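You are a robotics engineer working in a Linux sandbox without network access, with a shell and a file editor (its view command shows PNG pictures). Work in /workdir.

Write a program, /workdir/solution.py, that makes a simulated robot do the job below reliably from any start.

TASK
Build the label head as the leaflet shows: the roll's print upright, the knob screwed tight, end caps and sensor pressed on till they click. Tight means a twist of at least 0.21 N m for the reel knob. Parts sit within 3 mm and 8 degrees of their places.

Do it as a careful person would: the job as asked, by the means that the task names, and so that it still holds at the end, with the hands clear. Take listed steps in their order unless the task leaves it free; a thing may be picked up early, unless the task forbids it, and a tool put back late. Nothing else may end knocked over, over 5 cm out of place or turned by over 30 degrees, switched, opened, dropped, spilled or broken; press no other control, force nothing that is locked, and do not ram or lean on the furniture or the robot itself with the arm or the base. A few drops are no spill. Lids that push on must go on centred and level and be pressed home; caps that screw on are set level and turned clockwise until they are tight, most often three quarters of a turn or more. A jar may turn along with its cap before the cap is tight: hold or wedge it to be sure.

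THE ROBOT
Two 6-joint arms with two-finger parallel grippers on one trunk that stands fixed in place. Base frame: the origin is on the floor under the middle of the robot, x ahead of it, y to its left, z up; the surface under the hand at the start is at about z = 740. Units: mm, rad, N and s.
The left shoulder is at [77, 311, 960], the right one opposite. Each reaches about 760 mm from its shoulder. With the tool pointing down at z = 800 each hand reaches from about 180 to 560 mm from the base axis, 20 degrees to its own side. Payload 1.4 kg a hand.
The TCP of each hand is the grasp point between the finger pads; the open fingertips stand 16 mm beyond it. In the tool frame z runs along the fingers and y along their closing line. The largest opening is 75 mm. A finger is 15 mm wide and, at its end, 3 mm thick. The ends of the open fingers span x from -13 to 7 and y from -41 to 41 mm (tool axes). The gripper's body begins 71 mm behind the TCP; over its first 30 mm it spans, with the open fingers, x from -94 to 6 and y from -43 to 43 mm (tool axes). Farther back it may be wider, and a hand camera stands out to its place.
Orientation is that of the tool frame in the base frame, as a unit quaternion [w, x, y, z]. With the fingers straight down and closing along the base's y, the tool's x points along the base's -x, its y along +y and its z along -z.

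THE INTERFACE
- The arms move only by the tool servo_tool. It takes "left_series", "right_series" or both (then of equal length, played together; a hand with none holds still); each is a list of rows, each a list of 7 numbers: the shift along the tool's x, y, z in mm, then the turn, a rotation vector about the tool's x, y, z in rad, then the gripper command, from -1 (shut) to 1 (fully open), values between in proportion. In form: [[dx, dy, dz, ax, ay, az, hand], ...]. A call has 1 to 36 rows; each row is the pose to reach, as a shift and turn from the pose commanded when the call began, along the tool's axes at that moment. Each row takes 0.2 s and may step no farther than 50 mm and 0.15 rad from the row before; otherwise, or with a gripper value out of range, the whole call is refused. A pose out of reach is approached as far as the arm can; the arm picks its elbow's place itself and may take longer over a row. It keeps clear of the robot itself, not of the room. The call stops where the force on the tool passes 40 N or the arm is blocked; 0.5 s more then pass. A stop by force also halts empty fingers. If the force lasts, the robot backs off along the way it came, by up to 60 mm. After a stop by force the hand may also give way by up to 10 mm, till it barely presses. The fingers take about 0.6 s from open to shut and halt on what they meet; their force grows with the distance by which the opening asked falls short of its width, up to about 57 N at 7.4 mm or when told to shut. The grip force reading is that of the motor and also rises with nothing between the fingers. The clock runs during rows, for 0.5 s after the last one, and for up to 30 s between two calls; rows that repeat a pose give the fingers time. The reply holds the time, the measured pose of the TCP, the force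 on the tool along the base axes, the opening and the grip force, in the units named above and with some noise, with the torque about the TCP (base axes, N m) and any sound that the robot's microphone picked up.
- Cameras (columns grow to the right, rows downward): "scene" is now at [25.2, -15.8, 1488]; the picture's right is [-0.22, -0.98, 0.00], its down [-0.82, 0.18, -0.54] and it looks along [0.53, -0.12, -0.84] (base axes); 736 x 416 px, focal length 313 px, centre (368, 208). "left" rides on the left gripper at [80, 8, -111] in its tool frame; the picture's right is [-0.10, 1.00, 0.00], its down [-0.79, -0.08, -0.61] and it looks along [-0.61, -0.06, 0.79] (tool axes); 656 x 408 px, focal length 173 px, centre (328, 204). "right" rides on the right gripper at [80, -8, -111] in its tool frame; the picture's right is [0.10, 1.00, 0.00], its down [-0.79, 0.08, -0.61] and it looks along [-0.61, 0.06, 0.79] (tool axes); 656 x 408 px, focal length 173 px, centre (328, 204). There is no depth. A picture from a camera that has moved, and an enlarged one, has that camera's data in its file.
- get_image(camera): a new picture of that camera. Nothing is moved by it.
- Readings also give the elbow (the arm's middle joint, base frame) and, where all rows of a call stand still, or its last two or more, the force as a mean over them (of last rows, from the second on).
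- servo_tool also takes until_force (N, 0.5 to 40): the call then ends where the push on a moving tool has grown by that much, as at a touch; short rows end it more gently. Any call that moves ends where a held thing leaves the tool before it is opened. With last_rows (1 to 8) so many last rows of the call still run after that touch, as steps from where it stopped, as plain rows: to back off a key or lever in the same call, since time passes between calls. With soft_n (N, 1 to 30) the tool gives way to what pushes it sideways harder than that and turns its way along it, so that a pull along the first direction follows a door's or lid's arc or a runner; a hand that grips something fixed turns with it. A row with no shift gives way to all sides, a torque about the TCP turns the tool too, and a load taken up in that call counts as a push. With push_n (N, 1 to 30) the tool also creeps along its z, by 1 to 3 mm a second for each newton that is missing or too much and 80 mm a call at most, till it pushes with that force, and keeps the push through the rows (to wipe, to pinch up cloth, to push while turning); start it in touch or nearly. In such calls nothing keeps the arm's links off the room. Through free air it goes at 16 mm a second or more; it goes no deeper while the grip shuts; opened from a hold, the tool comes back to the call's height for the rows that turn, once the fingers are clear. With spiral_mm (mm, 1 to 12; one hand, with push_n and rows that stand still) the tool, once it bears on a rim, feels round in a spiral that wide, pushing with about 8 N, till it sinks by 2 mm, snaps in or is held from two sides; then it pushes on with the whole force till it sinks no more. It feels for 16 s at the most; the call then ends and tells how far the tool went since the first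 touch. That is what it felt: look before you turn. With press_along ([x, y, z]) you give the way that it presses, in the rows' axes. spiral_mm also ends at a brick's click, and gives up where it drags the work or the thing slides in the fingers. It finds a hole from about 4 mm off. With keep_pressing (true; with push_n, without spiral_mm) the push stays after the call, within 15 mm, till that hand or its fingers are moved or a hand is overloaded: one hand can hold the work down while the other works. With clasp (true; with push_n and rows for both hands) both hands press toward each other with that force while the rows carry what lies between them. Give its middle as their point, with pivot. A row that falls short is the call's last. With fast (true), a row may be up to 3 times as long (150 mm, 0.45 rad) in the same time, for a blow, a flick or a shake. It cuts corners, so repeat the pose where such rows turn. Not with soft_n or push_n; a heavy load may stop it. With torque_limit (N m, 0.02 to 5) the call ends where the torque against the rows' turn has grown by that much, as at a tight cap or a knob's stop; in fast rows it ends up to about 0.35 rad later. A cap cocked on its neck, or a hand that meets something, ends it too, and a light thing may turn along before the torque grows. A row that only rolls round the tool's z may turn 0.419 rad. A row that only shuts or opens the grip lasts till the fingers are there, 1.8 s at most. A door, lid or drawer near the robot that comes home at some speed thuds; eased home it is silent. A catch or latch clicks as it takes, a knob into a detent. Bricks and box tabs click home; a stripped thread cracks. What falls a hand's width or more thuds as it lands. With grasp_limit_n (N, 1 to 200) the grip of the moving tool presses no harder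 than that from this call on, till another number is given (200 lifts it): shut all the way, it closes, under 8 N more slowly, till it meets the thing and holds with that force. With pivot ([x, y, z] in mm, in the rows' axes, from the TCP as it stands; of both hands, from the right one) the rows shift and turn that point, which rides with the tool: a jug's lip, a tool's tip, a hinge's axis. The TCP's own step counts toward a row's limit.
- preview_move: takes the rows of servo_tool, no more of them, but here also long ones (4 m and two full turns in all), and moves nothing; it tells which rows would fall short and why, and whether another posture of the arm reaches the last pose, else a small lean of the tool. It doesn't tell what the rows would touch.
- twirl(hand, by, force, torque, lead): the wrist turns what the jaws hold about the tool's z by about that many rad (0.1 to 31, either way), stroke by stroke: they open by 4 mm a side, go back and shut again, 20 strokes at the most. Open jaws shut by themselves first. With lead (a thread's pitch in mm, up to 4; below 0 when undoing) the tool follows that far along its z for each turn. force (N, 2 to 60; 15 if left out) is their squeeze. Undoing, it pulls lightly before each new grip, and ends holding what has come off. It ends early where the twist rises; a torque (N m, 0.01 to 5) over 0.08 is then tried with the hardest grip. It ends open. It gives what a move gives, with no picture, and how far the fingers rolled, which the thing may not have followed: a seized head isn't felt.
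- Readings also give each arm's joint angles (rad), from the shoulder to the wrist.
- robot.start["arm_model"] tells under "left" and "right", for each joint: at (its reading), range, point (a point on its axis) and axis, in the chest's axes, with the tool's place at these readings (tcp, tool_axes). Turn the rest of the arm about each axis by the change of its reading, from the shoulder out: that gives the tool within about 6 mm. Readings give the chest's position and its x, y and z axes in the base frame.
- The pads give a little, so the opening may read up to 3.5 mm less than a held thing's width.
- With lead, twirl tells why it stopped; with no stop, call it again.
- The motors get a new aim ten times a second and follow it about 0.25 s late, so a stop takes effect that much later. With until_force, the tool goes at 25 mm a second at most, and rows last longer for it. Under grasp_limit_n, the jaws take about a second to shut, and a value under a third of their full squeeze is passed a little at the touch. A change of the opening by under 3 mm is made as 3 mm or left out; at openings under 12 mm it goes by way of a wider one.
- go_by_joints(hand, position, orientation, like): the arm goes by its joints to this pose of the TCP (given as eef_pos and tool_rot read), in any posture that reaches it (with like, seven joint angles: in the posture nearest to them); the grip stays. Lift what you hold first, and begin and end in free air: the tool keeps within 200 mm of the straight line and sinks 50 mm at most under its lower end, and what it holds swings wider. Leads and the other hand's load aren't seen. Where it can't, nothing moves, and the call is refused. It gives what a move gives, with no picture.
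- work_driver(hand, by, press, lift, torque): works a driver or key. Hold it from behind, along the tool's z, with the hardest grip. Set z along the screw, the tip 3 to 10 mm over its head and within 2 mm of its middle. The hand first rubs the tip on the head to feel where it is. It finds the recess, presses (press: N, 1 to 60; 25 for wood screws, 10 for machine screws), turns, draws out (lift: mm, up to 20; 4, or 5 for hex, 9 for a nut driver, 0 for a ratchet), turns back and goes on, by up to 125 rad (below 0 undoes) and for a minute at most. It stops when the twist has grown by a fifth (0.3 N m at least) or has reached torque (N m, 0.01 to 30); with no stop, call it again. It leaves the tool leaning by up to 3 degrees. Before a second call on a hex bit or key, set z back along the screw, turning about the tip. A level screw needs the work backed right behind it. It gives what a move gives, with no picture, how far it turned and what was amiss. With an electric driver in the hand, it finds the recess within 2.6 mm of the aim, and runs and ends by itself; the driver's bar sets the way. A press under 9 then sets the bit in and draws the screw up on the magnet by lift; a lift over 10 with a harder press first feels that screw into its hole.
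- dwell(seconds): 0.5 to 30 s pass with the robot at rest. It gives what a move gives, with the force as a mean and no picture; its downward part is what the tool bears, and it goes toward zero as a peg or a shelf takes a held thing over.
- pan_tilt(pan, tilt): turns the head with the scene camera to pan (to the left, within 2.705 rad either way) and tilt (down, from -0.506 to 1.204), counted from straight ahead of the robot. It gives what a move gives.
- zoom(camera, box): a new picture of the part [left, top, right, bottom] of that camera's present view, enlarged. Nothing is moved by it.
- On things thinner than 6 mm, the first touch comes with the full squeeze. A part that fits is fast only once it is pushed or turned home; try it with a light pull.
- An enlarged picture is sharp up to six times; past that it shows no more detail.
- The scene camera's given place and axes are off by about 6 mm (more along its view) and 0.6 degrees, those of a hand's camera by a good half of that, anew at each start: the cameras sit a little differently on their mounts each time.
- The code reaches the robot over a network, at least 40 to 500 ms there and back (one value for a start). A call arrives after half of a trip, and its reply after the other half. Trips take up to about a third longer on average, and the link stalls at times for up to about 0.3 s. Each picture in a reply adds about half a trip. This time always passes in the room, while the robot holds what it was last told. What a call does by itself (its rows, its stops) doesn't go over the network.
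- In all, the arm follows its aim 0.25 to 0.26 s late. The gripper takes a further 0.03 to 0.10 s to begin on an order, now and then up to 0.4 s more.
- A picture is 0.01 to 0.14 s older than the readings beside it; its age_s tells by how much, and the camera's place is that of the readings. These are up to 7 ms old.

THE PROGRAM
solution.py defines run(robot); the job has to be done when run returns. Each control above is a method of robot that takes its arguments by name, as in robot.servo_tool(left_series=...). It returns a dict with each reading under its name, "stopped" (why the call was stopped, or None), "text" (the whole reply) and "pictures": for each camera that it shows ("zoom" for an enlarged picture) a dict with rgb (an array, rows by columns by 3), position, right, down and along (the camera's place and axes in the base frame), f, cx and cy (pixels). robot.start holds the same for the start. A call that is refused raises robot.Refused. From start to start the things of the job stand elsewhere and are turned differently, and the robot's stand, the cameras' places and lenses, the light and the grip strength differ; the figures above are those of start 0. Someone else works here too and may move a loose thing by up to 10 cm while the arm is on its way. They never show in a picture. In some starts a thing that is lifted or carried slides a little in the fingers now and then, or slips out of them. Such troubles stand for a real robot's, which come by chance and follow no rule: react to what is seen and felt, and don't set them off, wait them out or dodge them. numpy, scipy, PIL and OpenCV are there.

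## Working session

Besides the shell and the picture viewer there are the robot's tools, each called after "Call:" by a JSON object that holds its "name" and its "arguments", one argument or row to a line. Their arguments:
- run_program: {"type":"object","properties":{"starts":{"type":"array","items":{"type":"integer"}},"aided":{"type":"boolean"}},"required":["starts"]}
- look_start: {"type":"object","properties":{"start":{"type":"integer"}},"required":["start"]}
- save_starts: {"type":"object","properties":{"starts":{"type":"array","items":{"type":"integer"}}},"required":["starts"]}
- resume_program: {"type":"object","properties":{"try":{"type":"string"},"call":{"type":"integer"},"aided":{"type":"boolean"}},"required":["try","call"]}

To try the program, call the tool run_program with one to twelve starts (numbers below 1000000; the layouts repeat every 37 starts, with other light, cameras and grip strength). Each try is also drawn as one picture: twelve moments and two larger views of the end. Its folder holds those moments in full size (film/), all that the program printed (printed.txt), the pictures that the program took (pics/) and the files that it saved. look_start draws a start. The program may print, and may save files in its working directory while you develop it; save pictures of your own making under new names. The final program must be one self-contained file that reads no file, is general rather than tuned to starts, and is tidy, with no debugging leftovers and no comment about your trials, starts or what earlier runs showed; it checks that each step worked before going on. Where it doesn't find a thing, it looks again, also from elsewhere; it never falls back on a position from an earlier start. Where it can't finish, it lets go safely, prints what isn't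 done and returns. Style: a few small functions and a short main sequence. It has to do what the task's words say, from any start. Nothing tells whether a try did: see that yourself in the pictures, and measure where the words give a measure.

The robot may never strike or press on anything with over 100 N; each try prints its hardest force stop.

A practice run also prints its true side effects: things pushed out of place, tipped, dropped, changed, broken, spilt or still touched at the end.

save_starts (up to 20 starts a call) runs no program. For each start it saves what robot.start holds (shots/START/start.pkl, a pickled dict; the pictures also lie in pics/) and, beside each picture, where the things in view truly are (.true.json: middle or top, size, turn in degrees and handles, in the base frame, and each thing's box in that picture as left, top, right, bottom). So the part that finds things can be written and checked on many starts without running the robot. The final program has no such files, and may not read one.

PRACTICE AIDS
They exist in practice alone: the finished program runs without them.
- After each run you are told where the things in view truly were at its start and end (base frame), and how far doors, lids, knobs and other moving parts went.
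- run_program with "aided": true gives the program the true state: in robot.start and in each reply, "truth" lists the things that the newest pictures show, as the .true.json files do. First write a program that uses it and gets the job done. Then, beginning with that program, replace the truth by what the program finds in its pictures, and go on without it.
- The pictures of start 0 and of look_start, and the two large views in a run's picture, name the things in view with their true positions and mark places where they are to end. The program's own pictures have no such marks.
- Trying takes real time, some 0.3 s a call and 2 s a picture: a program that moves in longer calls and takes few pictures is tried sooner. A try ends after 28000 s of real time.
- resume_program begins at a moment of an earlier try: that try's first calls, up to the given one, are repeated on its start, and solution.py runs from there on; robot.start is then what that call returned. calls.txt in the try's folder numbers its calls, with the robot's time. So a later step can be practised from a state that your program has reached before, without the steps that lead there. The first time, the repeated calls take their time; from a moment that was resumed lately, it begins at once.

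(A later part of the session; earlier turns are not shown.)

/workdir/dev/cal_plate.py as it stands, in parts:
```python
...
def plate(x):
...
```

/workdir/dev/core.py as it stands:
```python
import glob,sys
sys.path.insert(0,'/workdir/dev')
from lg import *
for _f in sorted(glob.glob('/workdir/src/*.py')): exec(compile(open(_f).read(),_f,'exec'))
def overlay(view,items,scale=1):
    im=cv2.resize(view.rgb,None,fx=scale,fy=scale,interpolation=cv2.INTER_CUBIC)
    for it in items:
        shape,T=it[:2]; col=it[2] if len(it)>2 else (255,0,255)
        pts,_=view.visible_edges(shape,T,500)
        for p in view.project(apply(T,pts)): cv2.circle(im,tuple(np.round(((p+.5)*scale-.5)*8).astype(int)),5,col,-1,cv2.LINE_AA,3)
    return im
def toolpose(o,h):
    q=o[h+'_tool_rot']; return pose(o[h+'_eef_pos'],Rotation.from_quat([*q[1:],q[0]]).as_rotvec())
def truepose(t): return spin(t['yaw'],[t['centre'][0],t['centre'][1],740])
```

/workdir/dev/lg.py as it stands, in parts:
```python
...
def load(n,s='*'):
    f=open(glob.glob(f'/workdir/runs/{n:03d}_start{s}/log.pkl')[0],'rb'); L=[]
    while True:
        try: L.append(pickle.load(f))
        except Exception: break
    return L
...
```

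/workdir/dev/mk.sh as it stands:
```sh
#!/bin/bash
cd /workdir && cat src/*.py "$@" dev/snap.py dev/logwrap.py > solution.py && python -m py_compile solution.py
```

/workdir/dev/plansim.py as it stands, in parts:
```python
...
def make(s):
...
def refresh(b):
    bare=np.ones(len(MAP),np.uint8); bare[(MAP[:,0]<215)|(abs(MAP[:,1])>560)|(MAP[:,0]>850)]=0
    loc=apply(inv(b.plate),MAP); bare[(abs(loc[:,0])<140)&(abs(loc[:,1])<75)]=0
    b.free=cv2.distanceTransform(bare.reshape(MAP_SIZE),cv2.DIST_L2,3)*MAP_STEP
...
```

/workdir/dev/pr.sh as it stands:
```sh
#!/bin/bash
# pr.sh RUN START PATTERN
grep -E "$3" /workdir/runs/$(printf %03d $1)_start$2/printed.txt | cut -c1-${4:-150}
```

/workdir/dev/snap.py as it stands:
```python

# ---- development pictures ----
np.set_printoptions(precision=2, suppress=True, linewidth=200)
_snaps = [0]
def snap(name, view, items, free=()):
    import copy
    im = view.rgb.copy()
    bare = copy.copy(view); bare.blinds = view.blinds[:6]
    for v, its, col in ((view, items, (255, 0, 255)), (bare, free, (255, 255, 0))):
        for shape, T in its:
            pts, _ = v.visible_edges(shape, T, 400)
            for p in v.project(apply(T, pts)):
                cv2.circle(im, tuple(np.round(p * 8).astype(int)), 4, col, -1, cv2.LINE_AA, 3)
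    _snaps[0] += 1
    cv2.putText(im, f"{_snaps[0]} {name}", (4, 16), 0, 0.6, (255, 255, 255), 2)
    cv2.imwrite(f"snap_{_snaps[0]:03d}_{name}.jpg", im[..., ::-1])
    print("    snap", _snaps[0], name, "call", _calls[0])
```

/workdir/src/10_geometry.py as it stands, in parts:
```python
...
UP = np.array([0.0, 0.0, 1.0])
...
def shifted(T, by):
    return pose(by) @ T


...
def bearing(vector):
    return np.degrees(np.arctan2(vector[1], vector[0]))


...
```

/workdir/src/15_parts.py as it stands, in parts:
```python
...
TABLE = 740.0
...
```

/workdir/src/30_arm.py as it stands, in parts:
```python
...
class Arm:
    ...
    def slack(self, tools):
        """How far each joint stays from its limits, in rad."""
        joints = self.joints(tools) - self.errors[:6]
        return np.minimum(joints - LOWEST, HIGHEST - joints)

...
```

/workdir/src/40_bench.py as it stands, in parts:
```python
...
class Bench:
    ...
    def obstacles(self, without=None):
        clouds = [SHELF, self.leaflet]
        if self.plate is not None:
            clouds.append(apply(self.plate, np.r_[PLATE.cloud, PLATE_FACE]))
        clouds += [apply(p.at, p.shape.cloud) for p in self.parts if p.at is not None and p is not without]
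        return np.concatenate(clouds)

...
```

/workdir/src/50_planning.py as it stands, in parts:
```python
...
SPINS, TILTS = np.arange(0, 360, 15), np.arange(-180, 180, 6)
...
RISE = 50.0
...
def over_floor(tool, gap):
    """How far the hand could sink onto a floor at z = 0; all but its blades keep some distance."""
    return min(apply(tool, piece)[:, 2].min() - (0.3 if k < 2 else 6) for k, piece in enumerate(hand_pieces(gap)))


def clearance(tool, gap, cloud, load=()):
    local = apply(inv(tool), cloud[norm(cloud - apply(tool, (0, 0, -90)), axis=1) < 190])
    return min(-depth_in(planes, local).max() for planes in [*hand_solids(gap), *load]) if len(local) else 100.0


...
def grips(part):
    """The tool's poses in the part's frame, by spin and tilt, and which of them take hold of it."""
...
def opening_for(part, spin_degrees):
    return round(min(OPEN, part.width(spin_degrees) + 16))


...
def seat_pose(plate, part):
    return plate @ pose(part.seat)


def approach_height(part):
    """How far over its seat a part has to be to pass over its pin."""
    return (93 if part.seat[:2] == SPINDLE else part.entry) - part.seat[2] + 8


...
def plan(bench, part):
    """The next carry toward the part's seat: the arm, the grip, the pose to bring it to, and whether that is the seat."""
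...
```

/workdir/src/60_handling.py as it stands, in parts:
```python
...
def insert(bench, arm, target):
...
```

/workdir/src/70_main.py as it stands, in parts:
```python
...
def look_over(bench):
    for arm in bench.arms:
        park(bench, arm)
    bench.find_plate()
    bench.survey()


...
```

View /workdir/start0/pics/000_scene.png

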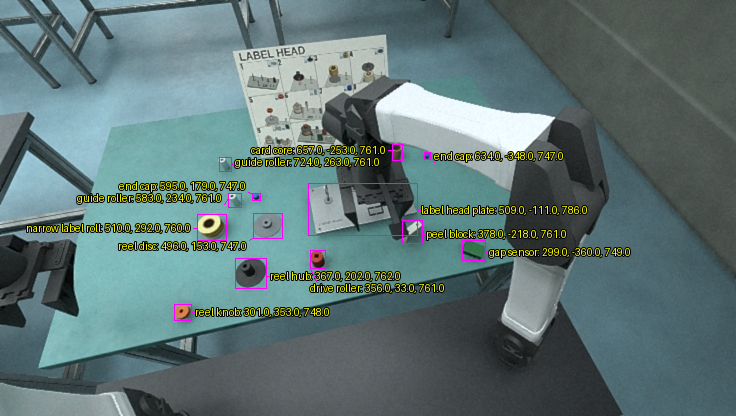

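```bash
cd /workdir && cat dev/replay.py; for s in 0 1 2 3; do dev/pr.sh 15 $s 'plan|Stopped|TROUBLE' | tail -4; done; cat > dev/diag.py <<'EOF'
exec(open('/workdir/dev/plansim.py').read().split("if __name__")[0])
def why(arm,part,at,cloud,rise):
    poses,usable=grips(part); tools=at@poses
    u=usable&(abs(tools[...,2,1])<0.12)&(tools[...,2,2]<-0.55)
    n0=u.sum()
    s0=arm.slack(tools); s1=arm.slack(shifted(tools,UP*rise))
    a=u&(s0>(0.1,0.1,0.16,0.04,0.1,0.08)).all(-1); b=a&(s1>(0.1,0.1,0.16,0.04,0.1,0.08)).all(-1)
    a0=u&(s0>0).all(-1)
    fl=0;cl=[]
    for i,j in np.argwhere(b):
        gap=opening_for(part,SPINS[i])
        if over_floor(tools[i,j],gap)>TABLE-1.5:
            fl+=1; cl.append((round(min(clearance(tools[i,j],gap,cloud),clearance(shifted(tools[i,j],UP*rise),gap,cloud)),1),SPINS[i],TILTS[j]))
    return f"{arm.name}: cand {n0} reach0 {a0.sum()} reach {a.sum()} +rise {b.sum()} floor {fl} best clear {sorted(cl)[-3:]}"
for s in map(int,sys.argv[1:]):
    b,leaf=make(s); refresh(b)
    for p in b.parts:
        if p.at is None: p.done=True; p.at=seat_pose(b.plate,p); continue
        for k in range(5):
            try:
                with contextlib.redirect_stdout(io.StringIO()): arm,grip,target,is_seat=plan(b,p)
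            except Trouble:
                cloud=b.obstacles(p); seat=seat_pose(b.plate,p)
                print(s,p.name,'at',p.at[:3,3].round(),'seat',seat[:3,3].round(), 'plate yaw',round(bearing(b.plate[:,0])),'leaf',leaf and leaf['centre'])
                for arm in b.arms: print('   pick',why(arm,p,p.at,cloud,RISE), 'dist',norm((p.at[:3,3]-arm.base)[:2]).round())
                around=cloud[norm(cloud[:,:2]-seat[:2,3],axis=1)>40]
                for arm in b.arms: print('   seat',why(arm,p,seat,around,approach_height(p)), 'dist',norm((seat[:3,3]-arm.base)[:2]).round())
                break
            p.at=target
            if is_seat: break
        p.done=True; p.at=seat_pose(b.plate,p)
EOF
time python dev/diag.py 1 3 6 7 10 11 12 13 14 15 17 18 19 | sed 's/np.float64//g; s/np.int64//g'
```

```text
class Fake:
    """Ideal robot for a dry run of the motion code; serves pictures from a list."""
    class Refused(Exception): pass
    def __init__(s,start,pictures): s.start=start; s.o=dict(start); s.pics=list(pictures); s.t=0
    def servo_tool(s,**kw):
        for h in ('left','right'):
            rows=kw.get(h+'_series')
            if rows:
                a=np.array([[0]*7]+rows); d=np.diff(a,axis=0); assert len(rows)<=36 and norm(d[:,:3],axis=1).max()<=50 and norm(d[:,3:6],axis=1).max()<=.15,(d.round(2))
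                T=toolpose(s.o,h)@pose(rows[-1][:3],rows[-1][3:6]); q=Rotation.from_matrix(T[:3,:3]).as_quat(); s.o[h+'_eef_pos']=T[:3,3]; s.o[h+'_tool_rot']=[q[3],*q[:3]]; s.t+=.2*len(rows)+.5
        return s.o
    def pan_tilt(s,**kw): return s.o
    def get_image(s,camera): return {'pictures':{camera:s.pics.pop(0)}}
    def zoom(s,camera,box): return {'pictures':{'zoom':s.pics.pop(0)}}
  plan back guide roller left tilt 18 cost 2.5 19.6 from [583. 241. 740.] to [344. -68. 740.]
  plan back guide roller right tilt 18 cost 5.6 0.0 from [344. -65. 740.] to [552. -91. 759.]
  plan front guide roller left tilt 48 cost 27.0 0.0 from [722. 270. 740.] to [468. -75. 759.]
Stopped: there is no way to bring it to its place. Not fitted: back end cap, front end cap, card core, drive roller, peel block, gap sensor.
  plan label roll left tilt 18 cost 4.6 0.0 from [439. 285. 740.] to [571. 145. 762.]
  plan reel disc left tilt 18 cost 4.1 0.0 from [380.  -1. 740.] to [571. 146. 803.]
  plan reel knob left tilt 24 cost 23.9 0.0 from [428. 130. 740.] to [571. 148. 818.]
Stopped: there is no way to bring it to its place. Not fitted: back guide roller, front guide roller, back end cap, front end cap, card core, drive ro
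  plan back guide roller left tilt 36 cost 15.9 0.0 from [469. 271. 740.] to [ 380. -221.  759.]
  plan front guide roller left tilt 24 cost 6.7 0.0 from [350. 252. 740.] to [ 407. -136.  759.]
  plan back end cap right tilt 0 cost 0.2 0.0 from [442.  47. 740.] to [ 380. -220.  801.]
Stopped: there is no way to bring it to its place. Not fitted: front end cap, card core, drive roller, peel block, gap sensor.
  plan reel knob right tilt 36 cost 27.6 0.0 from [553.  98. 740.] to [ 553. -139.  818.]
  plan back guide roller right tilt 18 cost 5.5 0.0 from [331. 178. 740.] to [ 472. -148.  759.]
  plan front guide roller right tilt 0 cost 0.0 0.0 from [311.  35. 740.] to [499. -67. 759.]
Stopped: there is no way to bring it to its place. Not fitted: back end cap, front end cap, card core, drive roller, peel block, gap sensor.
1 back guide roller at [712.  90. 740.] seat [608.  78. 759.] plate yaw -78 leaf None
   pick left: cand 408 reach0 6 reach 6 +rise 6 floor 6 best clear [((-15.3), (90), (54)), ((-14.5), (90), (48)), ((-12.3), (105), (54))] dist 685.0
   pick right: cand 408 reach0 0 reach 0 +rise 0 floor 0 best clear [] dist 760.0
   seat left: cand 408 reach0 49 reach 42 +rise 38 floor 38 best clear [((14.1), (105), (36)), ((14.2), (30), (30)), ((15.0), (105), (54))] dist 591.0
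   seat right: cand 408 reach0 12 reach 12 +rise 10 floor 10 best clear [((8.6), (120), (54)), ((13.0), (105), (48)), ((15.0), (105), (54))] dist 665.0
3 back end cap at [ 645. -137.  740.] seat [ 474. -158.  801.] plate yaw 174 leaf None
   pick left: cand 336 reach0 0 reach 0 +rise 0 floor 0 best clear [] dist 730.0
   pick right: cand 336 reach0 28 reach 26 +rise 24 floor 24 best clear [((-3.4), (315), (36)), ((-2.5), (300), (36)), ((-1.6), (285), (30))] dist 607.0
   seat left: cand 336 reach0 19 reach 18 +rise 18 floor 18 best clear [((25.1), (165), (36)), ((27.7), (180), (48)), ((32.8), (180), (42))] dist 617.0
   seat right: cand 336 reach0 189 reach 181 +rise 177 floor 177 best clear [((34.6), (195), (36)), ((34.8), (195), (30)), ((35.4), (195), (42))] dist 437.0
6 gap sensor at [ 728. -199.  749.] seat [470.  36. 756.] plate yaw -88 leaf None
   pick left: cand 37 reach0 0 reach 0 +rise 0 floor 0 best clear [] dist 834.0
   pick right: cand 37 reach0 0 reach 0 +rise 0 floor 0 best clear [] dist 675.0
   seat left: cand 72 reach0 28 reach 20 +rise 20 floor 20 best clear [((19.1), (0), (12)), ((23.1), (0), (18)), ((25.3), (0), (24))] dist 487.0
   seat right: cand 72 reach0 16 reach 16 +rise 16 floor 16 best clear [((18.4), (180), (18)), ((22.3), (180), (30)), ((24.7), (180), (24))] dist 530.0
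7 gap sensor at [ 688. -183.  749.] seat [ 454. -125.  756.] plate yaw -9 leaf None
   pick left: cand 37 reach0 0 reach 0 +rise 0 floor 0 best clear [] dist 792.0
   pick right: cand 37 reach0 4 reach 4 +rise 3 floor 2 best clear [((3.2), (90), (-42)), ((3.8), (90), (-48))] dist 638.0
   seat left: cand 72 reach0 11 reach 10 +rise 10 floor 10 best clear [((11.2), (270), (42)), ((11.4), (270), (48)), ((15.2), (0), (30))] dist 579.0
   seat right: cand 72 reach0 34 reach 32 +rise 31 floor 31 best clear [((19.1), (0), (12)), ((23.1), (0), (18)), ((25.3), (0), (24))] dist 431.0
10 peel block at [ 470. -387.  740.] seat [ 680. -165.  756.] plate yaw 1 leaf None
   pick left: cand 68 reach0 0 reach 0 +rise 0 floor 0 best clear [] dist 800.0
   pick right: cand 68 reach0 33 reach 30 +rise 28 floor 28 best clear [((71.9), (180), (42)), ((72.2), (180), (48)), (100.0, (180), (54))] dist 419.0
   seat left: cand 68 reach0 0 reach 0 +rise 0 floor 0 best clear [] dist 775.0
   seat right: cand 68 reach0 4 reach 4 +rise 4 floor 4 best clear [((-8.6), (0), (36)), ((-7.1), (0), (48)), ((-3.8), (0), (54))] dist 634.0
11 card core at [ 712. -248.  740.] seat [ 399. -150.  759.] plate yaw -162 leaf None
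   pick left: cand 408 reach0 0 reach 0 +rise 0 floor 0 best clear [] dist 852.0
   pick right: cand 408 reach0 15 reach 15 +rise 14 floor 14 best clear [((-8.8), (45), (48)), ((-6.0), (30), (54)), ((-3.2), (45), (54))] dist 654.0
   seat left: cand 408 reach0 75 reach 67 +rise 59 floor 59 best clear [((23.2), (105), (36)), ((24.6), (105), (54)), ((24.6), (180), (54))] dist 564.0
   seat right: cand 408 reach0 249 reach 234 +rise 230 floor 230 best clear [((24.6), (270), (36)), ((24.7), (270), (30)), ((24.8), (105), (-42))] dist 371.0
12 reel disc at [686. -14. 740.] seat [545. -22. 803.] plate yaw -98 leaf None
   pick left: cand 312 reach0 0 reach 0 +rise 0 floor 0 best clear [] dist 700.0
   pick right: cand 312 reach0 0 reach 0 +rise 0 floor 0 best clear [] dist 688.0
   seat left: cand 312 reach0 29 reach 25 +rise 20 floor 20 best clear [((40.3), (45), (42)), ((40.4), (15), (42)), ((40.7), (30), (36))] dist 582.0
   seat right: cand 312 reach0 44 reach 42 +rise 36 floor 36 best clear [((41.0), (165), (30)), ((41.2), (105), (24)), ((42.4), (165), (24))] dist 559.0
12 gap sensor at [ 668. -481.  749.] seat [ 464. -131.  756.] plate yaw -98 leaf None
   pick left: cand 37 reach0 0 reach 0 +rise 0 floor 0 best clear [] dist 990.0
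   pick right: cand 37 reach0 0 reach 0 +rise 0 floor 0 best clear [] dist 634.0
   seat left: cand 72 reach0 9 reach 9 +rise 9 floor 9 best clear [((11.2), (90), (42)), ((11.4), (90), (48)), ((12.1), (90), (54))] dist 591.0
   seat right: cand 72 reach0 35 reach 33 +rise 32 floor 32 best clear [((18.4), (180), (18)), ((22.3), (180), (30)), ((24.7), (180), (24))] dist 438.0
13 back end cap at [683. -60. 740.] seat [ 524. -105.  801.] plate yaw -90 leaf None
   pick left: cand 336 reach0 0 reach 0 +rise 0 floor 0 best clear [] dist 720.0
   pick right: cand 336 reach0 6 reach 5 +rise 4 floor 4 best clear [((-12.4), (255), (48)), ((-12.2), (285), (48)), ((-11.5), (300), (48))] dist 668.0
   seat left: cand 336 reach0 19 reach 18 +rise 18 floor 18 best clear [((26.4), (15), (42)), ((28.7), (30), (36)), ((31.1), (15), (36))] dist 616.0
   seat right: cand 336 reach0 145 reach 140 +rise 132 floor 132 best clear [((35.9), (15), (0)), ((36.7), (15), (12)), ((37.1), (15), (6))] dist 503.0
13 peel block at [ 678. -131.  740.] seat [ 439. -217.  756.] plate yaw -90 leaf None
   pick left: cand 68 reach0 0 reach 0 +rise 0 floor 0 best clear [] dist 753.0
   pick right: cand 68 reach0 4 reach 4 +rise 3 floor 3 best clear [((-16.9), (90), (48)), ((-15.8), (90), (54)), ((-15.3), (90), (42))] dist 641.0
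   seat left: cand 68 reach0 3 reach 3 +rise 2 floor 2 best clear [((-7.1), (0), (48)), ((-3.8), (0), (54))] dist 641.0
   seat right: cand 68 reach0 44 reach 43 +rise 43 floor 43 best clear [((26.5), (180), (6)), ((26.6), (0), (12)), ((26.6), (180), (12))] dist 388.0
14 reel knob at [677. 119. 740.] seat [388. -63. 818.] plate yaw -12 leaf None
   pick left: cand 336 reach0 13 reach 12 +rise 11 floor 11 best clear [((-5.8), (195), (48)), ((-4.9), (165), (48)), ((-1.2), (180), (48))] dist 643.0
   pick right: cand 336 reach0 0 reach 0 +rise 0 floor 0 best clear [] dist 746.0
   seat left: cand 336 reach0 155 reach 147 +rise 140 floor 140 best clear [((57.8), (210), (-6)), ((59.4), (225), (0)), ((59.6), (225), (6))] dist 489.0
   seat right: cand 336 reach0 198 reach 191 +rise 186 floor 186 best clear [((57.4), (30), (0)), ((57.8), (30), (6)), ((60.3), (165), (0))] dist 405.0
14 drive roller at [ 665. -143.  740.] seat [521. -86. 759.] plate yaw -12 leaf None
   pick left: cand 408 reach0 0 reach 0 +rise 0 floor 0 best clear [] dist 750.0
   pick right: cand 408 reach0 25 reach 25 +rise 24 floor 24 best clear [((-0.7), (45), (54)), ((-0.5), (0), (48)), ((0.2), (15), (42))] dist 625.0
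   seat left: cand 408 reach0 40 reach 37 +rise 34 floor 34 best clear [((11.6), (330), (36)), ((12.7), (90), (-42)), ((16.3), (330), (30))] dist 601.0
   seat right: cand 408 reach0 168 reach 162 +rise 148 floor 148 best clear [((16.3), (330), (30)), ((17.3), (0), (12)), ((18.4), (15), (12))] dist 508.0
14 peel block at [680. -62. 740.] seat [ 560. -166.  756.] plate yaw -12 leaf None
   pick left: cand 68 reach0 0 reach 0 +rise 0 floor 0 best clear [] dist 718.0
   pick right: cand 68 reach0 1 reach 1 +rise 1 floor 1 best clear [((-4.3), (90), (54))] dist 664.0
   seat left: cand 68 reach0 1 reach 1 +rise 1 floor 1 best clear [((-3.8), (0), (54))] dist 684.0
   seat right: cand 68 reach0 27 reach 25 +rise 24 floor 24 best clear [((19.8), (0), (24)), ((26.0), (0), (18)), ((26.6), (0), (12))] dist 518.0
15 gap sensor at [ 637. -368.  749.] seat [ 428. -133.  756.] plate yaw -102 leaf None
   pick left: cand 37 reach0 0 reach 0 +rise 0 floor 0 best clear [] dist 883.0
   pick right: cand 37 reach0 0 reach 0 +rise 0 floor 0 best clear [] dist 581.0
   seat left: cand 72 reach0 12 reach 11 +rise 11 floor 11 best clear [((11.4), (90), (48)), ((12.1), (90), (54)), ((15.2), (0), (30))] dist 568.0
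   seat right: cand 72 reach0 35 reach 31 +rise 31 floor 31 best clear [((18.4), (180), (18)), ((22.3), (180), (30)), ((24.7), (180), (24))] dist 404.0
17 front guide roller at [767. 372. 740.] seat [383. 269. 759.] plate yaw -90 leaf None
   pick left: cand 408 reach0 2 reach 0 +rise 0 floor 0 best clear [] dist 711.0
   pick right: cand 408 reach0 0 reach 0 +rise 0 floor 0 best clear [] dist 975.0
   seat left: cand 408 reach0 257 reach 249 +rise 241 floor 241 best clear [((23.9), (135), (54)), ((25.1), (45), (54)), ((25.4), (165), (36))] dist 324.0
   seat right: cand 408 reach0 15 reach 15 +rise 13 floor 13 best clear [((23.1), (150), (48)), ((23.2), (150), (42)), ((23.9), (135), (54))] dist 654.0
18 back guide roller at [656. -55. 740.] seat [520. -38. 759.] plate yaw -90 leaf None
   pick left: cand 408 reach0 4 reach 3 +rise 3 floor 3 best clear [((-17.7), (255), (54)), ((-12.4), (240), (54)), ((-6.3), (270), (54))] dist 694.0
   pick right: cand 408 reach0 20 reach 19 +rise 16 floor 16 best clear [((-2.6), (285), (48)), ((0.0), (345), (48)), ((0.3), (330), (48))] dist 644.0
   seat left: cand 408 reach0 62 reach 59 +rise 51 floor 51 best clear [((14.2), (30), (30)), ((15.4), (15), (30)), ((18.8), (30), (24))] dist 571.0
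   seat right: cand 408 reach0 131 reach 120 +rise 101 floor 101 best clear [((21.1), (180), (30)), ((21.2), (195), (36)), ((21.3), (195), (30))] dist 529.0
19 gap sensor at [ 556. -595.  749.] seat [ 435. -180.  756.] plate yaw -90 leaf None
   pick left: cand 37 reach0 0 reach 0 +rise 0 floor 0 best clear [] dist 1024.0
   pick right: cand 37 reach0 0 reach 0 +rise 0 floor 0 best clear [] dist 578.0
   seat left: cand 72 reach0 7 reach 7 +rise 7 floor 7 best clear [((11.2), (90), (42)), ((11.4), (90), (48)), ((12.1), (90), (54))] dist 609.0
   seat right: cand 72 reach0 43 reach 42 +rise 42 floor 42 best clear [((22.3), (180), (30)), ((23.1), (0), (18)), ((24.7), (180), (24))] dist 394.0
real	1m13.384s
user	1m14.610s
sys	0m0.078s
```

```bash
cd /workdir && cat dev/main_survey.py; python - <<'EOF'
import sys; sys.path.insert(0,'dev')
from lg import *
for s in range(6):
    L=load(15,s)
    names={}
    for l in L:
        for t in l[2].get('truth',[]) or []:
            names.setdefault(t['name'],t)
    print(s,[ (k,v) for k,v in names.items() if 'leaf' in k][:2])
print(names.keys())
EOF
```

```text
def run(robot):
    import time
    bench = Bench(robot)
    for arm in bench.arms:
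        park(bench, arm)
    bench.find_plate()
    print(bench.plate[:3,3], bearing(bench.plate[:,0]), time.process_time())
    bench.survey()
    print(time.process_time())
    for arm in bench.arms:
        calibrate(bench, arm)
    for part in bench.parts:
        if part.at is None: print('MISSING', part.name); continue
        try: plan(bench, part)
        except Trouble as e: print('NOPLAN', part.name, e)
    print(time.process_time())
    import pickle; pickle.dump(dict(plate=bench.plate, errors=[a.errors for a in bench.arms], at=[p.at for p in bench.parts], leaflet=bench.leaflet, free=bench.free), open('state.pkl','wb'))
    print(' '*1500)
0 [('label head leaflet', {'name': 'label head leaflet', 'centre': [829.0, -54.0, 873.0], 'size': [420.0, 193.0, 265.0], 'yaw': -92.0, 'tilt': 0, 'foot_top_z': [740.0, 1005.0]})]
1 [('label head leaflet', {'name': 'label head leaflet', 'centre': [882.0, -80.0, 873.0], 'size': [420.0, 193.0, 265.0], 'yaw': -79.0, 'tilt': 0, 'foot_top_z': [740.0, 1005.0]})]
2 [('label head leaflet', {'name': 'label head leaflet', 'centre': [775.0, -51.0, 873.0], 'size': [420.0, 193.0, 265.0], 'yaw': -87.0, 'tilt': 0, 'foot_top_z': [740.0, 1005.0]})]
3 [('label head leaflet', {'name': 'label head leaflet', 'centre': [827.0, -47.0, 873.0], 'size': [420.0, 193.0, 265.0], 'yaw': -76.0, 'tilt': 0, 'foot_top_z': [740.0, 1005.0]})]
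4 [('label head leaflet', {'name': 'label head leaflet', 'centre': [753.0, 5.0, 873.0], 'size': [420.0, 193.0, 265.0], 'yaw': -86.0, 'tilt': 0, 'foot_top_z': [740.0, 1005.0]})]
5 [('label head leaflet', {'name': 'label head leaflet', 'centre': [757.0, -37.0, 873.0], 'size': [420.0, 193.0, 265.0], 'yaw': -71.0, 'tilt': 0, 'foot_top_z': [740.0, 1005.0]})]
dict_keys(['label head plate', 'reel hub', 'narrow label roll', 'reel disc', 'guide roller', 'drive roller', 'card core', 'peel block', 'reel knob', 'end cap', 'gap sensor', 'label head leaflet'])
```

```bash
cd /workdir && cat > dev/main_survey.py <<'EOF'
def run(robot):
    import time, pickle
    bench = Bench(robot)
    look_over(bench)
    for part in bench.parts:
        if part.at is None: print('MISSING', part.name)
    pickle.dump(dict(plate=bench.plate, at=[p.at for p in bench.parts], leaflet=bench.leaflet, free=bench.free), open('state.pkl','wb'))
EOF
dev/mk.sh dev/main_survey.py
```

```text
(no output)
```

Call:
{"name": "run_program", "arguments": {
  "starts": [0,1,2,3,4,5,6,7,8,9],
  "aided": true
}}

```text
start 0: the program ran to its end; ended at 15 s after 18 calls; force stops 0; side effects: none; picture: runs/016_start0/film.png
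truly, at the start (base frame, mm): label head plate middle [509.0, -111.0, 786.0], turned -89.0 degrees; reel hub middle [367.0, 202.0, 762.0], turned -20.0 degrees; narrow label roll middle [510.0, 292.0, 760.0], turned 60.0 degrees; reel disc middle [496.0, 153.0, 747.0], turned -140.0 degrees; guide roller middle [583.0, 234.0, 761.0], turned 54.0 degrees; guide roller middle [724.0, 263.0, 761.0], turned 53.0 degrees; drive roller middle [356.0, 33.0, 761.0], turned -13.0 degrees; card core middle [657.0, -253.0, 761.0], turned -80.0 degrees; peel block middle [378.0, -218.0, 761.0], turned 116.0 degrees; reel knob middle [301.0, 353.0, 748.0], turned 13.0 degrees; end cap middle [595.0, 179.0, 747.0], turned -128.0 degrees; end cap middle [634.0, -348.0, 747.0], turned 135.0 degrees; gap sensor middle [299.0, -360.0, 749.0], turned -36.0 degrees
truly, at the end (base frame, mm): label head plate middle [509.0, -111.0, 786.0], turned -89.0 degrees; reel hub middle [367.0, 202.0, 762.0], turned -20.0 degrees; narrow label roll middle [510.0, 292.0, 760.0], turned 60.0 degrees; reel disc middle [496.0, 153.0, 747.0], turned -140.0 degrees; guide roller middle [583.0, 234.0, 761.0], turned 54.0 degrees; guide roller middle [724.0, 263.0, 761.0], turned 53.0 degrees; drive roller middle [356.0, 33.0, 761.0], turned -13.0 degrees; card core middle [657.0, -253.0, 761.0], turned -80.0 degrees; peel block middle [378.0, -218.0, 761.0], turned 116.0 degrees; reel knob middle [301.0, 353.0, 748.0], turned 13.0 degrees; end cap middle [595.0, 179.0, 747.0], turned -128.0 degrees; end cap middle [634.0, -348.0, 747.0], turned 135.0 degrees; gap sensor middle [299.0, -360.0, 749.0], turned -36.0 degrees
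  seek reel hub [359. 203. 760.] 0.97 [368. 208. 740.] 1.0
  seek reel disc [484. 156. 760.] 0.97 [496. 160. 740.] 1.0
  seek label roll [520. 306. 760.] 0.96 [509. 298. 740.] 1.0
  seek peel block [ 389. -212.  760.] 0.92 [ 382. -211.  740.] 1.0
  seek gap sensor [ 300. -350.  760.] 0.94 [ 318. -335.  749.] -0.0
  seek card core [ 663. -245.  760.] 1.0 [ 660. -244.  740.] 1.0
  seek drive roller [361.  39. 760.] 0.94 [358.  39. 740.] 1.0
  seek reel knob [298. 355. 760.] 0.94 [301. 359. 740.] 1.0
  seek back guide roller [599. 248. 760.] 0.79 [583. 241. 740.] 1.0
  seek back guide roller [743. 280. 760.] 0.72 [722. 270. 740.] 1.0
  seek front guide roller [743. 280. 760.] 0.72 [722. 270. 740.] 1.0
  seek back end cap [ 628. -334.  760.] 0.89 [ 631. -336.  749.] 0.0
  seek front end cap [585. 183. 760.] 0.88 [595. 187. 740.] 1.0
cpu 4.357193841
                                                                                                                                                                                                                                                                                                                                                                                                                                                                                                                                                                                                                                                                                                                                                                                                                                                                                                                                                                                                                                                                                                                                                                                                                                                                                                                                                                                                                                                                                                                                                                                                       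                                                         .

start 1: the program ran to its end; ended at 26 s after 18 calls; force stops 0; side effects: none; picture: runs/016_start1/film.png
truly, at the start (base frame, mm): label head plate middle [571.0, 58.0, 786.0], turned -78.0 degrees; reel hub middle [646.0, 406.0, 762.0], turned 5.0 degrees; narrow label roll middle [441.0, 288.0, 760.0], turned -156.0 degrees; reel disc middle [383.0, 1.0, 747.0], turned 155.0 degrees; guide roller middle [712.0, 90.0, 761.0], turned -103.0 degrees; guide roller middle [378.0, 90.0, 761.0], turned 125.0 degrees; drive roller middle [438.0, -261.0, 761.0], turned -50.0 degrees; card core middle [638.0, -345.0, 761.0], turned 161.0 degrees; peel block middle [588.0, -264.0, 761.0], turned 86.0 degrees; reel knob middle [430.0, 133.0, 748.0], turned 139.0 degrees; end cap middle [627.0, -251.0, 747.0], turned -158.0 degrees; end cap middle [562.0, -429.0, 747.0], turned -60.0 degrees; gap sensor middle [480.0, -374.0, 749.0], turned 155.0 degrees
truly, at the end (base frame, mm): label head plate middle [571.0, 58.0, 786.0], turned -78.0 degrees; reel hub middle [646.0, 406.0, 762.0], turned 5.0 degrees; narrow label roll middle [441.0, 288.0, 760.0], turned -156.0 degrees; reel disc middle [383.0, 1.0, 747.0], turned 155.0 degrees; guide roller middle [712.0, 90.0, 761.0], turned -103.0 degrees; guide roller middle [378.0, 90.0, 761.0], turned 125.0 degrees; drive roller middle [438.0, -261.0, 761.0], turned -50.0 degrees; card core middle [638.0, -345.0, 761.0], turned 161.0 degrees; peel block middle [588.0, -264.0, 761.0], turned 86.0 degrees; reel knob middle [430.0, 133.0, 748.0], turned 139.0 degrees; end cap middle [627.0, -251.0, 747.0], turned -158.0 degrees; end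 cap middle [562.0, -429.0, 747.0], turned -60.0 degrees; gap sensor middle [480.0, -374.0, 749.0], turned 155.0 degrees
  seek reel hub [631. 392. 760.] 0.89 [644. 401. 740.] 1.0
  seek reel disc [372.  -2. 760.] 0.96 [380.  -1. 740.] 1.0
  seek label roll [449. 293. 760.] 0.96 [439. 285. 740.] 1.0
  seek peel block [ 601. -273.  760.] 0.98 [ 585. -268.  740.] 1.0
  seek gap sensor [ 471. -374.  760.] 0.93 [ 467. -399.  749.] -0.0
  seek card core [ 636. -349.  760.] 1.0 [ 634. -349.  740.] 1.0
  seek drive roller [ 438. -266.  760.] 0.98 [ 434. -265.  741.] 1.0
  seek reel knob [425. 129. 760.] 0.97 [428. 130. 740.] 1.0
  seek back guide roller [387.  91. 760.] 0.64 [376.  88. 740.] 1.0
  seek back guide roller [726.  89. 760.] 0.82 [709.  86. 740.] 1.0
  seek front guide roller [387.  91. 760.] 0.64 [376.  88. 740.] 1.0
  seek back end cap [ 549. -426.  760.] 0.87 [ 558. -433.  740.] 1.0
  seek front end cap [ 618. -251.  760.] 0.71 [ 615. -252.  749.] 0.0
cpu 4.563513712
                                                                                                                                                                                                                                                                                                                                                                                                                                                                                                                                                                                                                                                                                                                                                                                                                                                                                                                                                                                                                                                                                                                                                                                                                                                                                                                                                                                                                                                                  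                                                                                                                                                                                              .

start 2: the program ran to its end; ended at 17 s after 18 calls; force stops 0; side effects: none; picture: runs/016_start2/film.png
truly, at the start (base frame, mm): label head plate middle [378.0, -177.0, 786.0], turned 175.0 degrees; reel hub middle [383.0, 330.0, 762.0], turned -90.0 degrees; narrow label roll middle [430.0, 123.0, 760.0], turned 68.0 degrees; reel disc middle [305.0, 10.0, 747.0], turned -33.0 degrees; guide roller middle [357.0, 254.0, 761.0], turned 19.0 degrees; guide roller middle [476.0, 273.0, 761.0], turned 91.0 degrees; drive roller middle [293.0, -301.0, 761.0], turned 126.0 degrees; card core middle [468.0, -483.0, 761.0], turned 65.0 degrees; peel block middle [300.0, -477.0, 761.0], turned 40.0 degrees; reel knob middle [343.0, 175.0, 748.0], turned -163.0 degrees; end cap middle [448.0, 49.0, 747.0], turned 32.0 degrees; end cap middle [581.0, -336.0, 747.0], turned 34.0 degrees; gap sensor middle [508.0, -417.0, 749.0], turned -52.0 degrees
truly, at the end (base frame, mm): label head plate middle [378.0, -177.0, 786.0], turned 175.0 degrees; reel hub middle [383.0, 330.0, 762.0], turned -90.0 degrees; narrow label roll middle [430.0, 123.0, 760.0], turned 68.0 degrees; reel disc middle [305.0, 10.0, 747.0], turned -33.0 degrees; guide roller middle [357.0, 254.0, 761.0], turned 19.0 degrees; guide roller middle [476.0, 273.0, 761.0], turned 91.0 degrees; drive roller middle [293.0, -301.0, 761.0], turned 126.0 degrees; card core middle [468.0, -483.0, 761.0], turned 65.0 degrees; peel block middle [300.0, -477.0, 761.0], turned 40.0 degrees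; reel knob middle [343.0, 175.0, 748.0], turned -163.0 degrees; end cap middle [448.0, 49.0, 747.0], turned 32.0 degrees; end cap middle [581.0, -336.0, 747.0], turned 34.0 degrees; gap sensor middle [508.0, -417.0, 749.0], turned -52.0 degrees
  seek reel hub [366. 320. 760.] 0.96 [376. 328. 740.] 1.0
  seek reel disc [291.   8. 760.] 0.97 [298.   8. 740.] 1.0
  seek label roll [432. 125. 760.] 0.99 [424. 122. 740.] 1.0
  seek peel block [ 303. -493.  760.] 0.99 [ 295. -480.  740.] 1.0
  seek gap sensor [ 496. -414.  760.] 0.96 [ 521. -404.  749.] 0.0
  seek card core [ 464. -486.  760.] 1.0 [ 463. -485.  740.] 1.0
  seek drive roller [ 288. -306.  760.] 0.99 [ 287. -304.  740.] 1.0
  seek reel knob [333. 171. 760.] 0.98 [337. 174. 740.] 1.0
  seek back guide roller [482. 280. 760.] 0.81 [469. 271. 740.] 1.0
  seek front guide roller [360. 260. 760.] 0.72 [350. 252. 740.] 1.0
  seek back end cap [436.  47. 760.] 0.89 [442.  47. 740.] 1.0
  seek front end cap [ 565. -333.  760.] 0.91 [ 568. -333.  749.] 0.0
cpu 4.32347308
                                                                                                                                                                                                                                                                                                                                                                                                                                                                                                                                                                                                                                                                                                                                                                                                                                                                                                                                                                                                                                                                                                                                                                                                                                                                                                                                                                                                                 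                                                                                                                                                                                                                                               .

start 3: the program ran to its end; ended at 19 s after 19 calls; force stops 0; side effects: none; picture: runs/016_start3/film.png
truly, at the start (base frame, mm): label head plate middle [466.0, -117.0, 786.0], turned 174.0 degrees; reel hub middle [401.0, 64.0, 762.0], turned 55.0 degrees; narrow label roll middle [410.0, 350.0, 760.0], turned -35.0 degrees; reel disc middle [490.0, 234.0, 747.0], turned 139.0 degrees; guide roller middle [314.0, 28.0, 761.0], turned 2.0 degrees; guide roller middle [335.0, 171.0, 761.0], turned 19.0 degrees; drive roller middle [524.0, -461.0, 761.0], turned 52.0 degrees; card core middle [344.0, -286.0, 761.0], turned -110.0 degrees; peel block middle [280.0, -155.0, 761.0], turned -100.0 degrees; reel knob middle [557.0, 90.0, 748.0], turned 10.0 degrees; end cap middle [645.0, -137.0, 747.0], turned 78.0 degrees; end cap middle [584.0, -252.0, 747.0], turned 49.0 degrees; gap sensor middle [579.0, -379.0, 749.0], turned -150.0 degrees
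truly, at the end (base frame, mm): label head plate middle [466.0, -117.0, 786.0], turned 174.0 degrees; reel hub middle [401.0, 64.0, 762.0], turned 55.0 degrees; narrow label roll middle [410.0, 350.0, 760.0], turned -35.0 degrees; reel disc middle [490.0, 234.0, 747.0], turned 139.0 degrees; guide roller middle [314.0, 28.0, 761.0], turned 2.0 degrees; guide roller middle [335.0, 171.0, 761.0], turned 19.0 degrees; drive roller middle [524.0, -461.0, 761.0], turned 52.0 degrees; card core middle [344.0, -286.0, 761.0], turned -110.0 degrees; peel block middle [280.0, -155.0, 761.0], turned -100.0 degrees; reel knob middle [557.0, 90.0, 748.0], turned 10.0 degrees; end cap middle [645.0, -137.0, 747.0], turned 78.0 degrees; end cap middle [584.0, -252.0, 747.0], turned 49.0 degrees; gap sensor middle [579.0, -379.0, 749.0], turned -150.0 degrees
740.] 1.0
  seek label roll [414. 365. 760.] 0.98 [405. 356. 740.] 1.0
  seek peel block [ 286. -151.  760.] 0.98 [ 278. -148.  740.] 1.0
  seek gap sensor [ 571. -366.  760.] 0.95 [ 591. -392.  749.] -0.0
  seek card core [ 342. -279.  760.] 0.98 [ 342. -278.  740.] 1.0
  seek drive roller [ 526. -456.  760.] 0.99 [ 524. -453.  740.] 1.0
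  seek reel knob [548.  97. 760.] 0.96 [553.  98. 740.] 1.0
  seek back guide roller [320.  36. 760.] 0.69 [311.  35. 740.] 1.0
  seek back guide roller [341. 183. 760.] 0.67 [331. 178. 740.] 1.0
  seek back guide roller [949. 204. 760.] 0.44 [940. 192. 750.] 0.0
  seek front guide roller [341. 183. 760.] 0.67 [331. 178. 740.] 1.0
  seek front guide roller [949. 204. 760.] 0.44 [940. 192. 750.] 0.0
  seek back end cap [ 633. -126.  760.] 0.87 [ 643. -129.  740.] 1.0
  seek front end cap [ 574. -239.  760.] 0.87 [ 582. -244.  740.] 1.0
cpu 4.923098842
                                                                                                                                                                                                                                                                                                                                                                                                                                                                                                                                                                                                                                                                                                                                                                                                                                                                                                                                                                                                                                                                                                                                                                                                                                                                                                                                                                                                                                                                                                                                                                                                                                                                .

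start 4: the program ran to its end; ended at 16 s after 18 calls; force stops 0; side effects: none; picture: runs/016_start4/film.png
truly, at the start (base frame, mm): label head plate middle [456.0, 32.0, 786.0], turned 8.0 degrees; reel hub middle [302.0, 219.0, 762.0], turned -93.0 degrees; narrow label roll middle [271.0, 335.0, 760.0], turned 32.0 degrees; reel disc middle [407.0, 249.0, 747.0], turned 163.0 degrees; guide roller middle [481.0, -96.0, 761.0], turned -152.0 degrees; guide roller middle [417.0, 355.0, 761.0], turned -91.0 degrees; drive roller middle [310.0, -278.0, 761.0], turned 56.0 degrees; card core middle [385.0, -214.0, 761.0], turned 30.0 degrees; peel block middle [293.0, -177.0, 761.0], turned 141.0 degrees; reel knob middle [497.0, 170.0, 748.0], turned -131.0 degrees; end cap middle [418.0, -144.0, 747.0], turned -154.0 degrees; end cap middle [375.0, -333.0, 747.0], turned -42.0 degrees; gap sensor middle [547.0, -424.0, 749.0], turned 141.0 degrees
truly, at the end (base frame, mm): label head plate middle [456.0, 32.0, 786.0], turned 8.0 degrees; reel hub middle [302.0, 219.0, 762.0], turned -93.0 degrees; narrow label roll middle [271.0, 335.0, 760.0], turned 32.0 degrees; reel disc middle [407.0, 249.0, 747.0], turned 163.0 degrees; guide roller middle [481.0, -96.0, 761.0], turned -152.0 degrees; guide roller middle [417.0, 355.0, 761.0], turned -91.0 degrees; drive roller middle [310.0, -278.0, 761.0], turned 56.0 degrees; card core middle [385.0, -214.0, 761.0], turned 30.0 degrees; peel block middle [293.0, -177.0, 761.0], turned 141.0 degrees; reel knob middle [497.0, 170.0, 748.0], turned -131.0 degrees; end cap middle [418.0, -144.0, 747.0], turned -154.0 degrees; end cap middle [375.0, -333.0, 747.0], turned -42.0 degrees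; gap sensor middle [547.0, -424.0, 749.0], turned 141.0 degrees
2. 740.] 1.0
  seek reel disc [415. 236. 760.] 0.95 [425. 242. 740.] 1.0
  seek label roll [295. 336. 760.] 0.96 [289. 328. 740.] 1.0
  seek peel block [ 320. -188.  760.] 0.94 [ 311. -183.  740.] 1.0
  seek gap sensor [ 557. -427.  760.] 0.92 [ 550. -449.  750.] -0.0
  seek card core [ 403. -222.  760.] 1.0 [ 403. -221.  740.] 1.0
  seek drive roller [ 331. -286.  760.] 0.96 [ 328. -285.  740.] 1.0
  seek reel knob [510. 161. 760.] 0.98 [514. 163. 740.] 1.0
  seek back guide roller [447. 358. 760.] 0.68 [435. 348. 740.] 1.0
  seek back guide roller [ 512. -106.  760.] 0.79 [ 499. -103.  740.] 1.0
  seek front guide roller [447. 358. 760.] 0.68 [435. 348. 740.] 1.0
  seek back end cap [ 386. -334.  760.] 0.79 [ 392. -340.  740.] 1.0
  seek back end cap [ 430. -148.  760.] 0.88 [ 436. -151.  740.] 1.0
  seek front end cap [ 386. -334.  760.] 0.79 [ 392. -340.  740.] 1.0
cpu 4.728602271
                                                                                                                                                                                                                                                                                                                                                                                                                                                                                                                                                                                                                                                                                                                                                                                                                                                                                                                                                                                                                                                                                                                                                                                                                                                                                                                                                                                                                                                                                             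                                                                                                                                                                   .

start 5: the program ran to its end; ended at 15 s after 19 calls; force stops 0; side effects: none; picture: runs/016_start5/film.png
truly, at the start (base frame, mm): label head plate middle [417.0, -19.0, 786.0], turned -89.0 degrees; reel hub middle [483.0, 379.0, 762.0], turned -174.0 degrees; narrow label roll middle [261.0, -8.0, 760.0], turned 75.0 degrees; reel disc middle [270.0, 162.0, 747.0], turned 81.0 degrees; guide roller middle [432.0, 214.0, 761.0], turned 12.0 degrees; guide roller middle [265.0, 84.0, 761.0], turned -113.0 degrees; drive roller middle [532.0, -304.0, 761.0], turned 162.0 degrees; card core middle [347.0, -205.0, 761.0], turned 166.0 degrees; peel block middle [540.0, -14.0, 761.0], turned -14.0 degrees; reel knob middle [297.0, 287.0, 748.0], turned -120.0 degrees; end cap middle [309.0, -125.0, 747.0], turned -59.0 degrees; end cap middle [368.0, -432.0, 747.0], turned 39.0 degrees; gap sensor middle [466.0, -262.0, 749.0], turned -2.0 degrees
truly, at the end (base frame, mm): label head plate middle [417.0, -19.0, 786.0], turned -89.0 degrees; reel hub middle [483.0, 379.0, 762.0], turned -174.0 degrees; narrow label roll middle [261.0, -8.0, 760.0], turned 75.0 degrees; reel disc middle [270.0, 162.0, 747.0], turned 81.0 degrees; guide roller middle [432.0, 214.0, 761.0], turned 12.0 degrees; guide roller middle [265.0, 84.0, 761.0], turned -113.0 degrees; drive roller middle [532.0, -304.0, 761.0], turned 162.0 degrees; card core middle [347.0, -205.0, 761.0], turned 166.0 degrees; peel block middle [540.0, -14.0, 761.0], turned -14.0 degrees; reel knob middle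 [297.0, 287.0, 748.0], turned -120.0 degrees; end cap middle [309.0, -125.0, 747.0], turned -59.0 degrees; end cap middle [368.0, -432.0, 747.0], turned 39.0 degrees; gap sensor middle [466.0, -262.0, 749.0], turned -2.0 degrees
151. 740.] 1.0
  seek label roll [273. -20. 760.] 0.96 [268. -19. 740.] 1.0
  seek peel block [561. -30. 760.] 0.96 [546. -30. 740.] 1.0
  seek gap sensor [ 463. -273.  760.] 0.94 [ 470. -253.  749.] 0.0
  seek card core [ 351. -218.  760.] 0.99 [ 351. -217.  740.] 1.0
  seek drive roller [ 536. -320.  760.] 0.99 [ 534. -319.  740.] 1.0
  seek reel knob [305. 272. 760.] 0.94 [308. 275. 740.] 1.0
  seek back guide roller [906. 185. 760.] 0.59 [908. 148. 750.] -0.0
  seek back guide roller [281.  75. 760.] 0.67 [274.  73. 740.] 1.0
  seek back guide roller [455. 206. 760.] 0.66 [442. 200. 740.] 1.0
  seek front guide roller [906. 185. 760.] 0.59 [908. 148. 750.] -0.0
  seek front guide roller [455. 206. 760.] 0.66 [442. 200. 740.] 1.0
  seek back end cap [ 363. -438.  760.] 0.84 [ 368. -445.  740.] 1.0
  seek front end cap [ 310. -135.  760.] 0.93 [ 315. -137.  740.] 1.0
cpu 4.823316215
                                                                                                                                                                                                                                                                                                                                                                                                                                                                                                                                                                                                                                                                                                                                                                                                                                                                                                                                                                                                                                                                                                                                                                                                                                                                                                                        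                                                                                                                                                                                                                                                                                                                                        .

start 6: the program ran to its end; ended at 14 s after 18 calls; force stops 0; side effects: none; picture: runs/016_start6/film.png
truly, at the start (base frame, mm): label head plate middle [514.0, 68.0, 786.0], turned -88.0 degrees; reel hub middle [488.0, 382.0, 762.0], turned -32.0 degrees; narrow label roll middle [425.0, 494.0, 760.0], turned -151.0 degrees; reel disc middle [380.0, 86.0, 747.0], turned 90.0 degrees; guide roller middle [394.0, 348.0, 761.0], turned -97.0 degrees; guide roller middle [394.0, 272.0, 761.0], turned -114.0 degrees; drive roller middle [626.0, -316.0, 761.0], turned 42.0 degrees; card core middle [604.0, -116.0, 761.0], turned 137.0 degrees; peel block middle [455.0, -121.0, 761.0], turned -53.0 degrees; reel knob middle [578.0, 315.0, 748.0], turned -115.0 degrees; end cap middle [542.0, -229.0, 747.0], turned 30.0 degrees; end cap middle [590.0, -246.0, 747.0], turned 141.0 degrees; gap sensor middle [719.0, -221.0, 749.0], turned -22.0 degrees
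truly, at the end (base frame, mm): label head plate middle [514.0, 68.0, 786.0], turned -88.0 degrees; reel hub middle [488.0, 382.0, 762.0], turned -32.0 degrees; narrow label roll middle [425.0, 494.0, 760.0], turned -151.0 degrees; reel disc middle [380.0, 86.0, 747.0], turned 90.0 degrees; guide roller middle [394.0, 348.0, 761.0], turned -97.0 degrees; guide roller middle [394.0, 272.0, 761.0], turned -114.0 degrees; drive roller middle [626.0, -316.0, 761.0], turned 42.0 degrees; card core middle [604.0, -116.0, 761.0], turned 137.0 degrees; peel block middle [455.0, -121.0, 761.0], turned -53.0 degrees; reel knob middle [578.0, 315.0, 748.0], turned -115.0 degrees; end cap middle [542.0, -229.0, 747.0], turned 30.0 degrees; end cap middle [590.0, -246.0, 747.0], turned 141.0 degrees; gap sensor middle [719.0, -221.0, 749.0], turned -22.0 degrees
  seek reel hub [483. 382. 760.] 0.94 [493. 390. 740.] 1.0
  seek reel disc [376.  92. 760.] 0.97 [385.  94. 740.] 1.0
  seek label roll [439. 513. 760.] 0.93 [430. 502. 740.] 1.0
  seek peel block [ 472. -113.  760.] 0.94 [ 462. -112.  740.] 1.0
  seek gap sensor [ 714. -210.  760.] 0.96 [ 733. -191.  749.] 0.0
  seek card core [ 610. -108.  760.] 1.0 [ 610. -108.  739.] 1.0
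  seek drive roller [ 634. -309.  760.] 0.97 [ 633. -308.  739.] 1.0
  seek reel knob [577. 321. 760.] 0.96 [583. 323. 739.] 1.0
  seek back guide roller [411. 289. 760.] 0.74 [400. 280. 740.] 1.0
  seek back guide roller [411. 367. 760.] 0.72 [400. 356. 740.] 1.0
  seek front guide roller [411. 367. 760.] 0.72 [400. 356. 740.] 1.0
  seek back end cap [ 539. -217.  760.] 0.89 [ 540. -217.  749.] 0.0
  seek front end cap [ 586. -234.  760.] 0.9 [ 588. -234.  749.] -0.0
cpu 4.489795928
                                                                                                                                                                                                                                                                                                                                                                                                                                                                                                                                                                                                                                                                                                                                                                                                                                                                                                                                                                                                                                                                                                                                                                                                                                                                                                                                                                                                                                                                                                                                                                                                                                                                .

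start 7: the program ran to its end; ended at 21 s after 17 calls; force stops 0; side effects: none; picture: runs/016_start7/film.png
truly, at the start (base frame, mm): label head plate middle [431.0, -76.0, 786.0], turned -9.0 degrees; reel hub middle [573.0, 357.0, 762.0], turned 137.0 degrees; narrow label roll middle [365.0, 409.0, 760.0], turned 127.0 degrees; reel disc middle [423.0, 216.0, 747.0], turned 136.0 degrees; guide roller middle [632.0, 146.0, 761.0], turned -180.0 degrees; guide roller middle [419.0, 111.0, 761.0], turned 24.0 degrees; drive roller middle [415.0, -320.0, 761.0], turned 141.0 degrees; card core middle [523.0, -253.0, 761.0], turned -133.0 degrees; peel block middle [473.0, -378.0, 761.0], turned 102.0 degrees; reel knob middle [529.0, 197.0, 748.0], turned 109.0 degrees; end cap middle [337.0, -216.0, 747.0], turned -107.0 degrees; end cap middle [636.0, -274.0, 747.0], turned 39.0 degrees; gap sensor middle [666.0, -193.0, 749.0], turned -66.0 degrees
truly, at the end (base frame, mm): label head plate middle [431.0, -76.0, 786.0], turned -9.0 degrees; reel hub middle [573.0, 357.0, 762.0], turned 137.0 degrees; narrow label roll middle [365.0, 409.0, 760.0], turned 127.0 degrees; reel disc middle [423.0, 216.0, 747.0], turned 136.0 degrees; guide roller middle [632.0, 146.0, 761.0], turned -180.0 degrees; guide roller middle [419.0, 111.0, 761.0], turned 24.0 degrees; drive roller middle [415.0, -320.0, 761.0], turned 141.0 degrees; card core middle [523.0, -253.0, 761.0], turned -133.0 degrees; peel block middle [473.0, -378.0, 761.0], turned 102.0 degrees; reel knob middle [529.0, 197.0, 748.0], turned 109.0 degrees; end cap middle [337.0, -216.0, 747.0], turned -107.0 degrees; end cap middle [636.0, -274.0, 747.0], turned 39.0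 degrees; gap sensor middle [666.0, -193.0, 749.0], turned -66.0 degrees
  seek reel hub [562. 352. 760.] 0.97 [575. 359. 740.] 1.0
  seek reel disc [415. 215. 760.] 0.97 [425. 220. 740.] 1.0
  seek label roll [375. 423. 760.] 0.97 [366. 412. 740.] 1.0
  seek peel block [ 486. -377.  760.] 0.94 [ 475. -374.  740.] 1.0
  seek gap sensor [ 658. -186.  760.] 0.97 [ 689. -180.  749.] 0.0
  seek card core [ 524. -249.  760.] 1.0 [ 525. -249.  740.] 1.0
  seek drive roller [ 420. -318.  760.] 0.99 [ 417. -316.  741.] 1.0
  seek reel knob [526. 199. 760.] 0.98 [531. 201. 740.] 1.0
  seek back guide roller [433. 118. 760.] 0.74 [421. 115. 740.] 1.0
  seek back end cap [ 333. -209.  760.] 0.92 [ 339. -212.  740.] 1.0
  seek front end cap [ 627. -265.  760.] 0.86 [ 638. -270.  740.] 1.0
MISSING front guide roller
cpu 4.030582499
                                                                                                                                                                                                                                                                                                                                                                                                                                                                                                                                                                                                                                                                                                                                                                                                                                                                                                                                                                                                                                                                                                                                                                                                                                                                                                                                                                                                                                                                                                                                                                                                                                 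                               .

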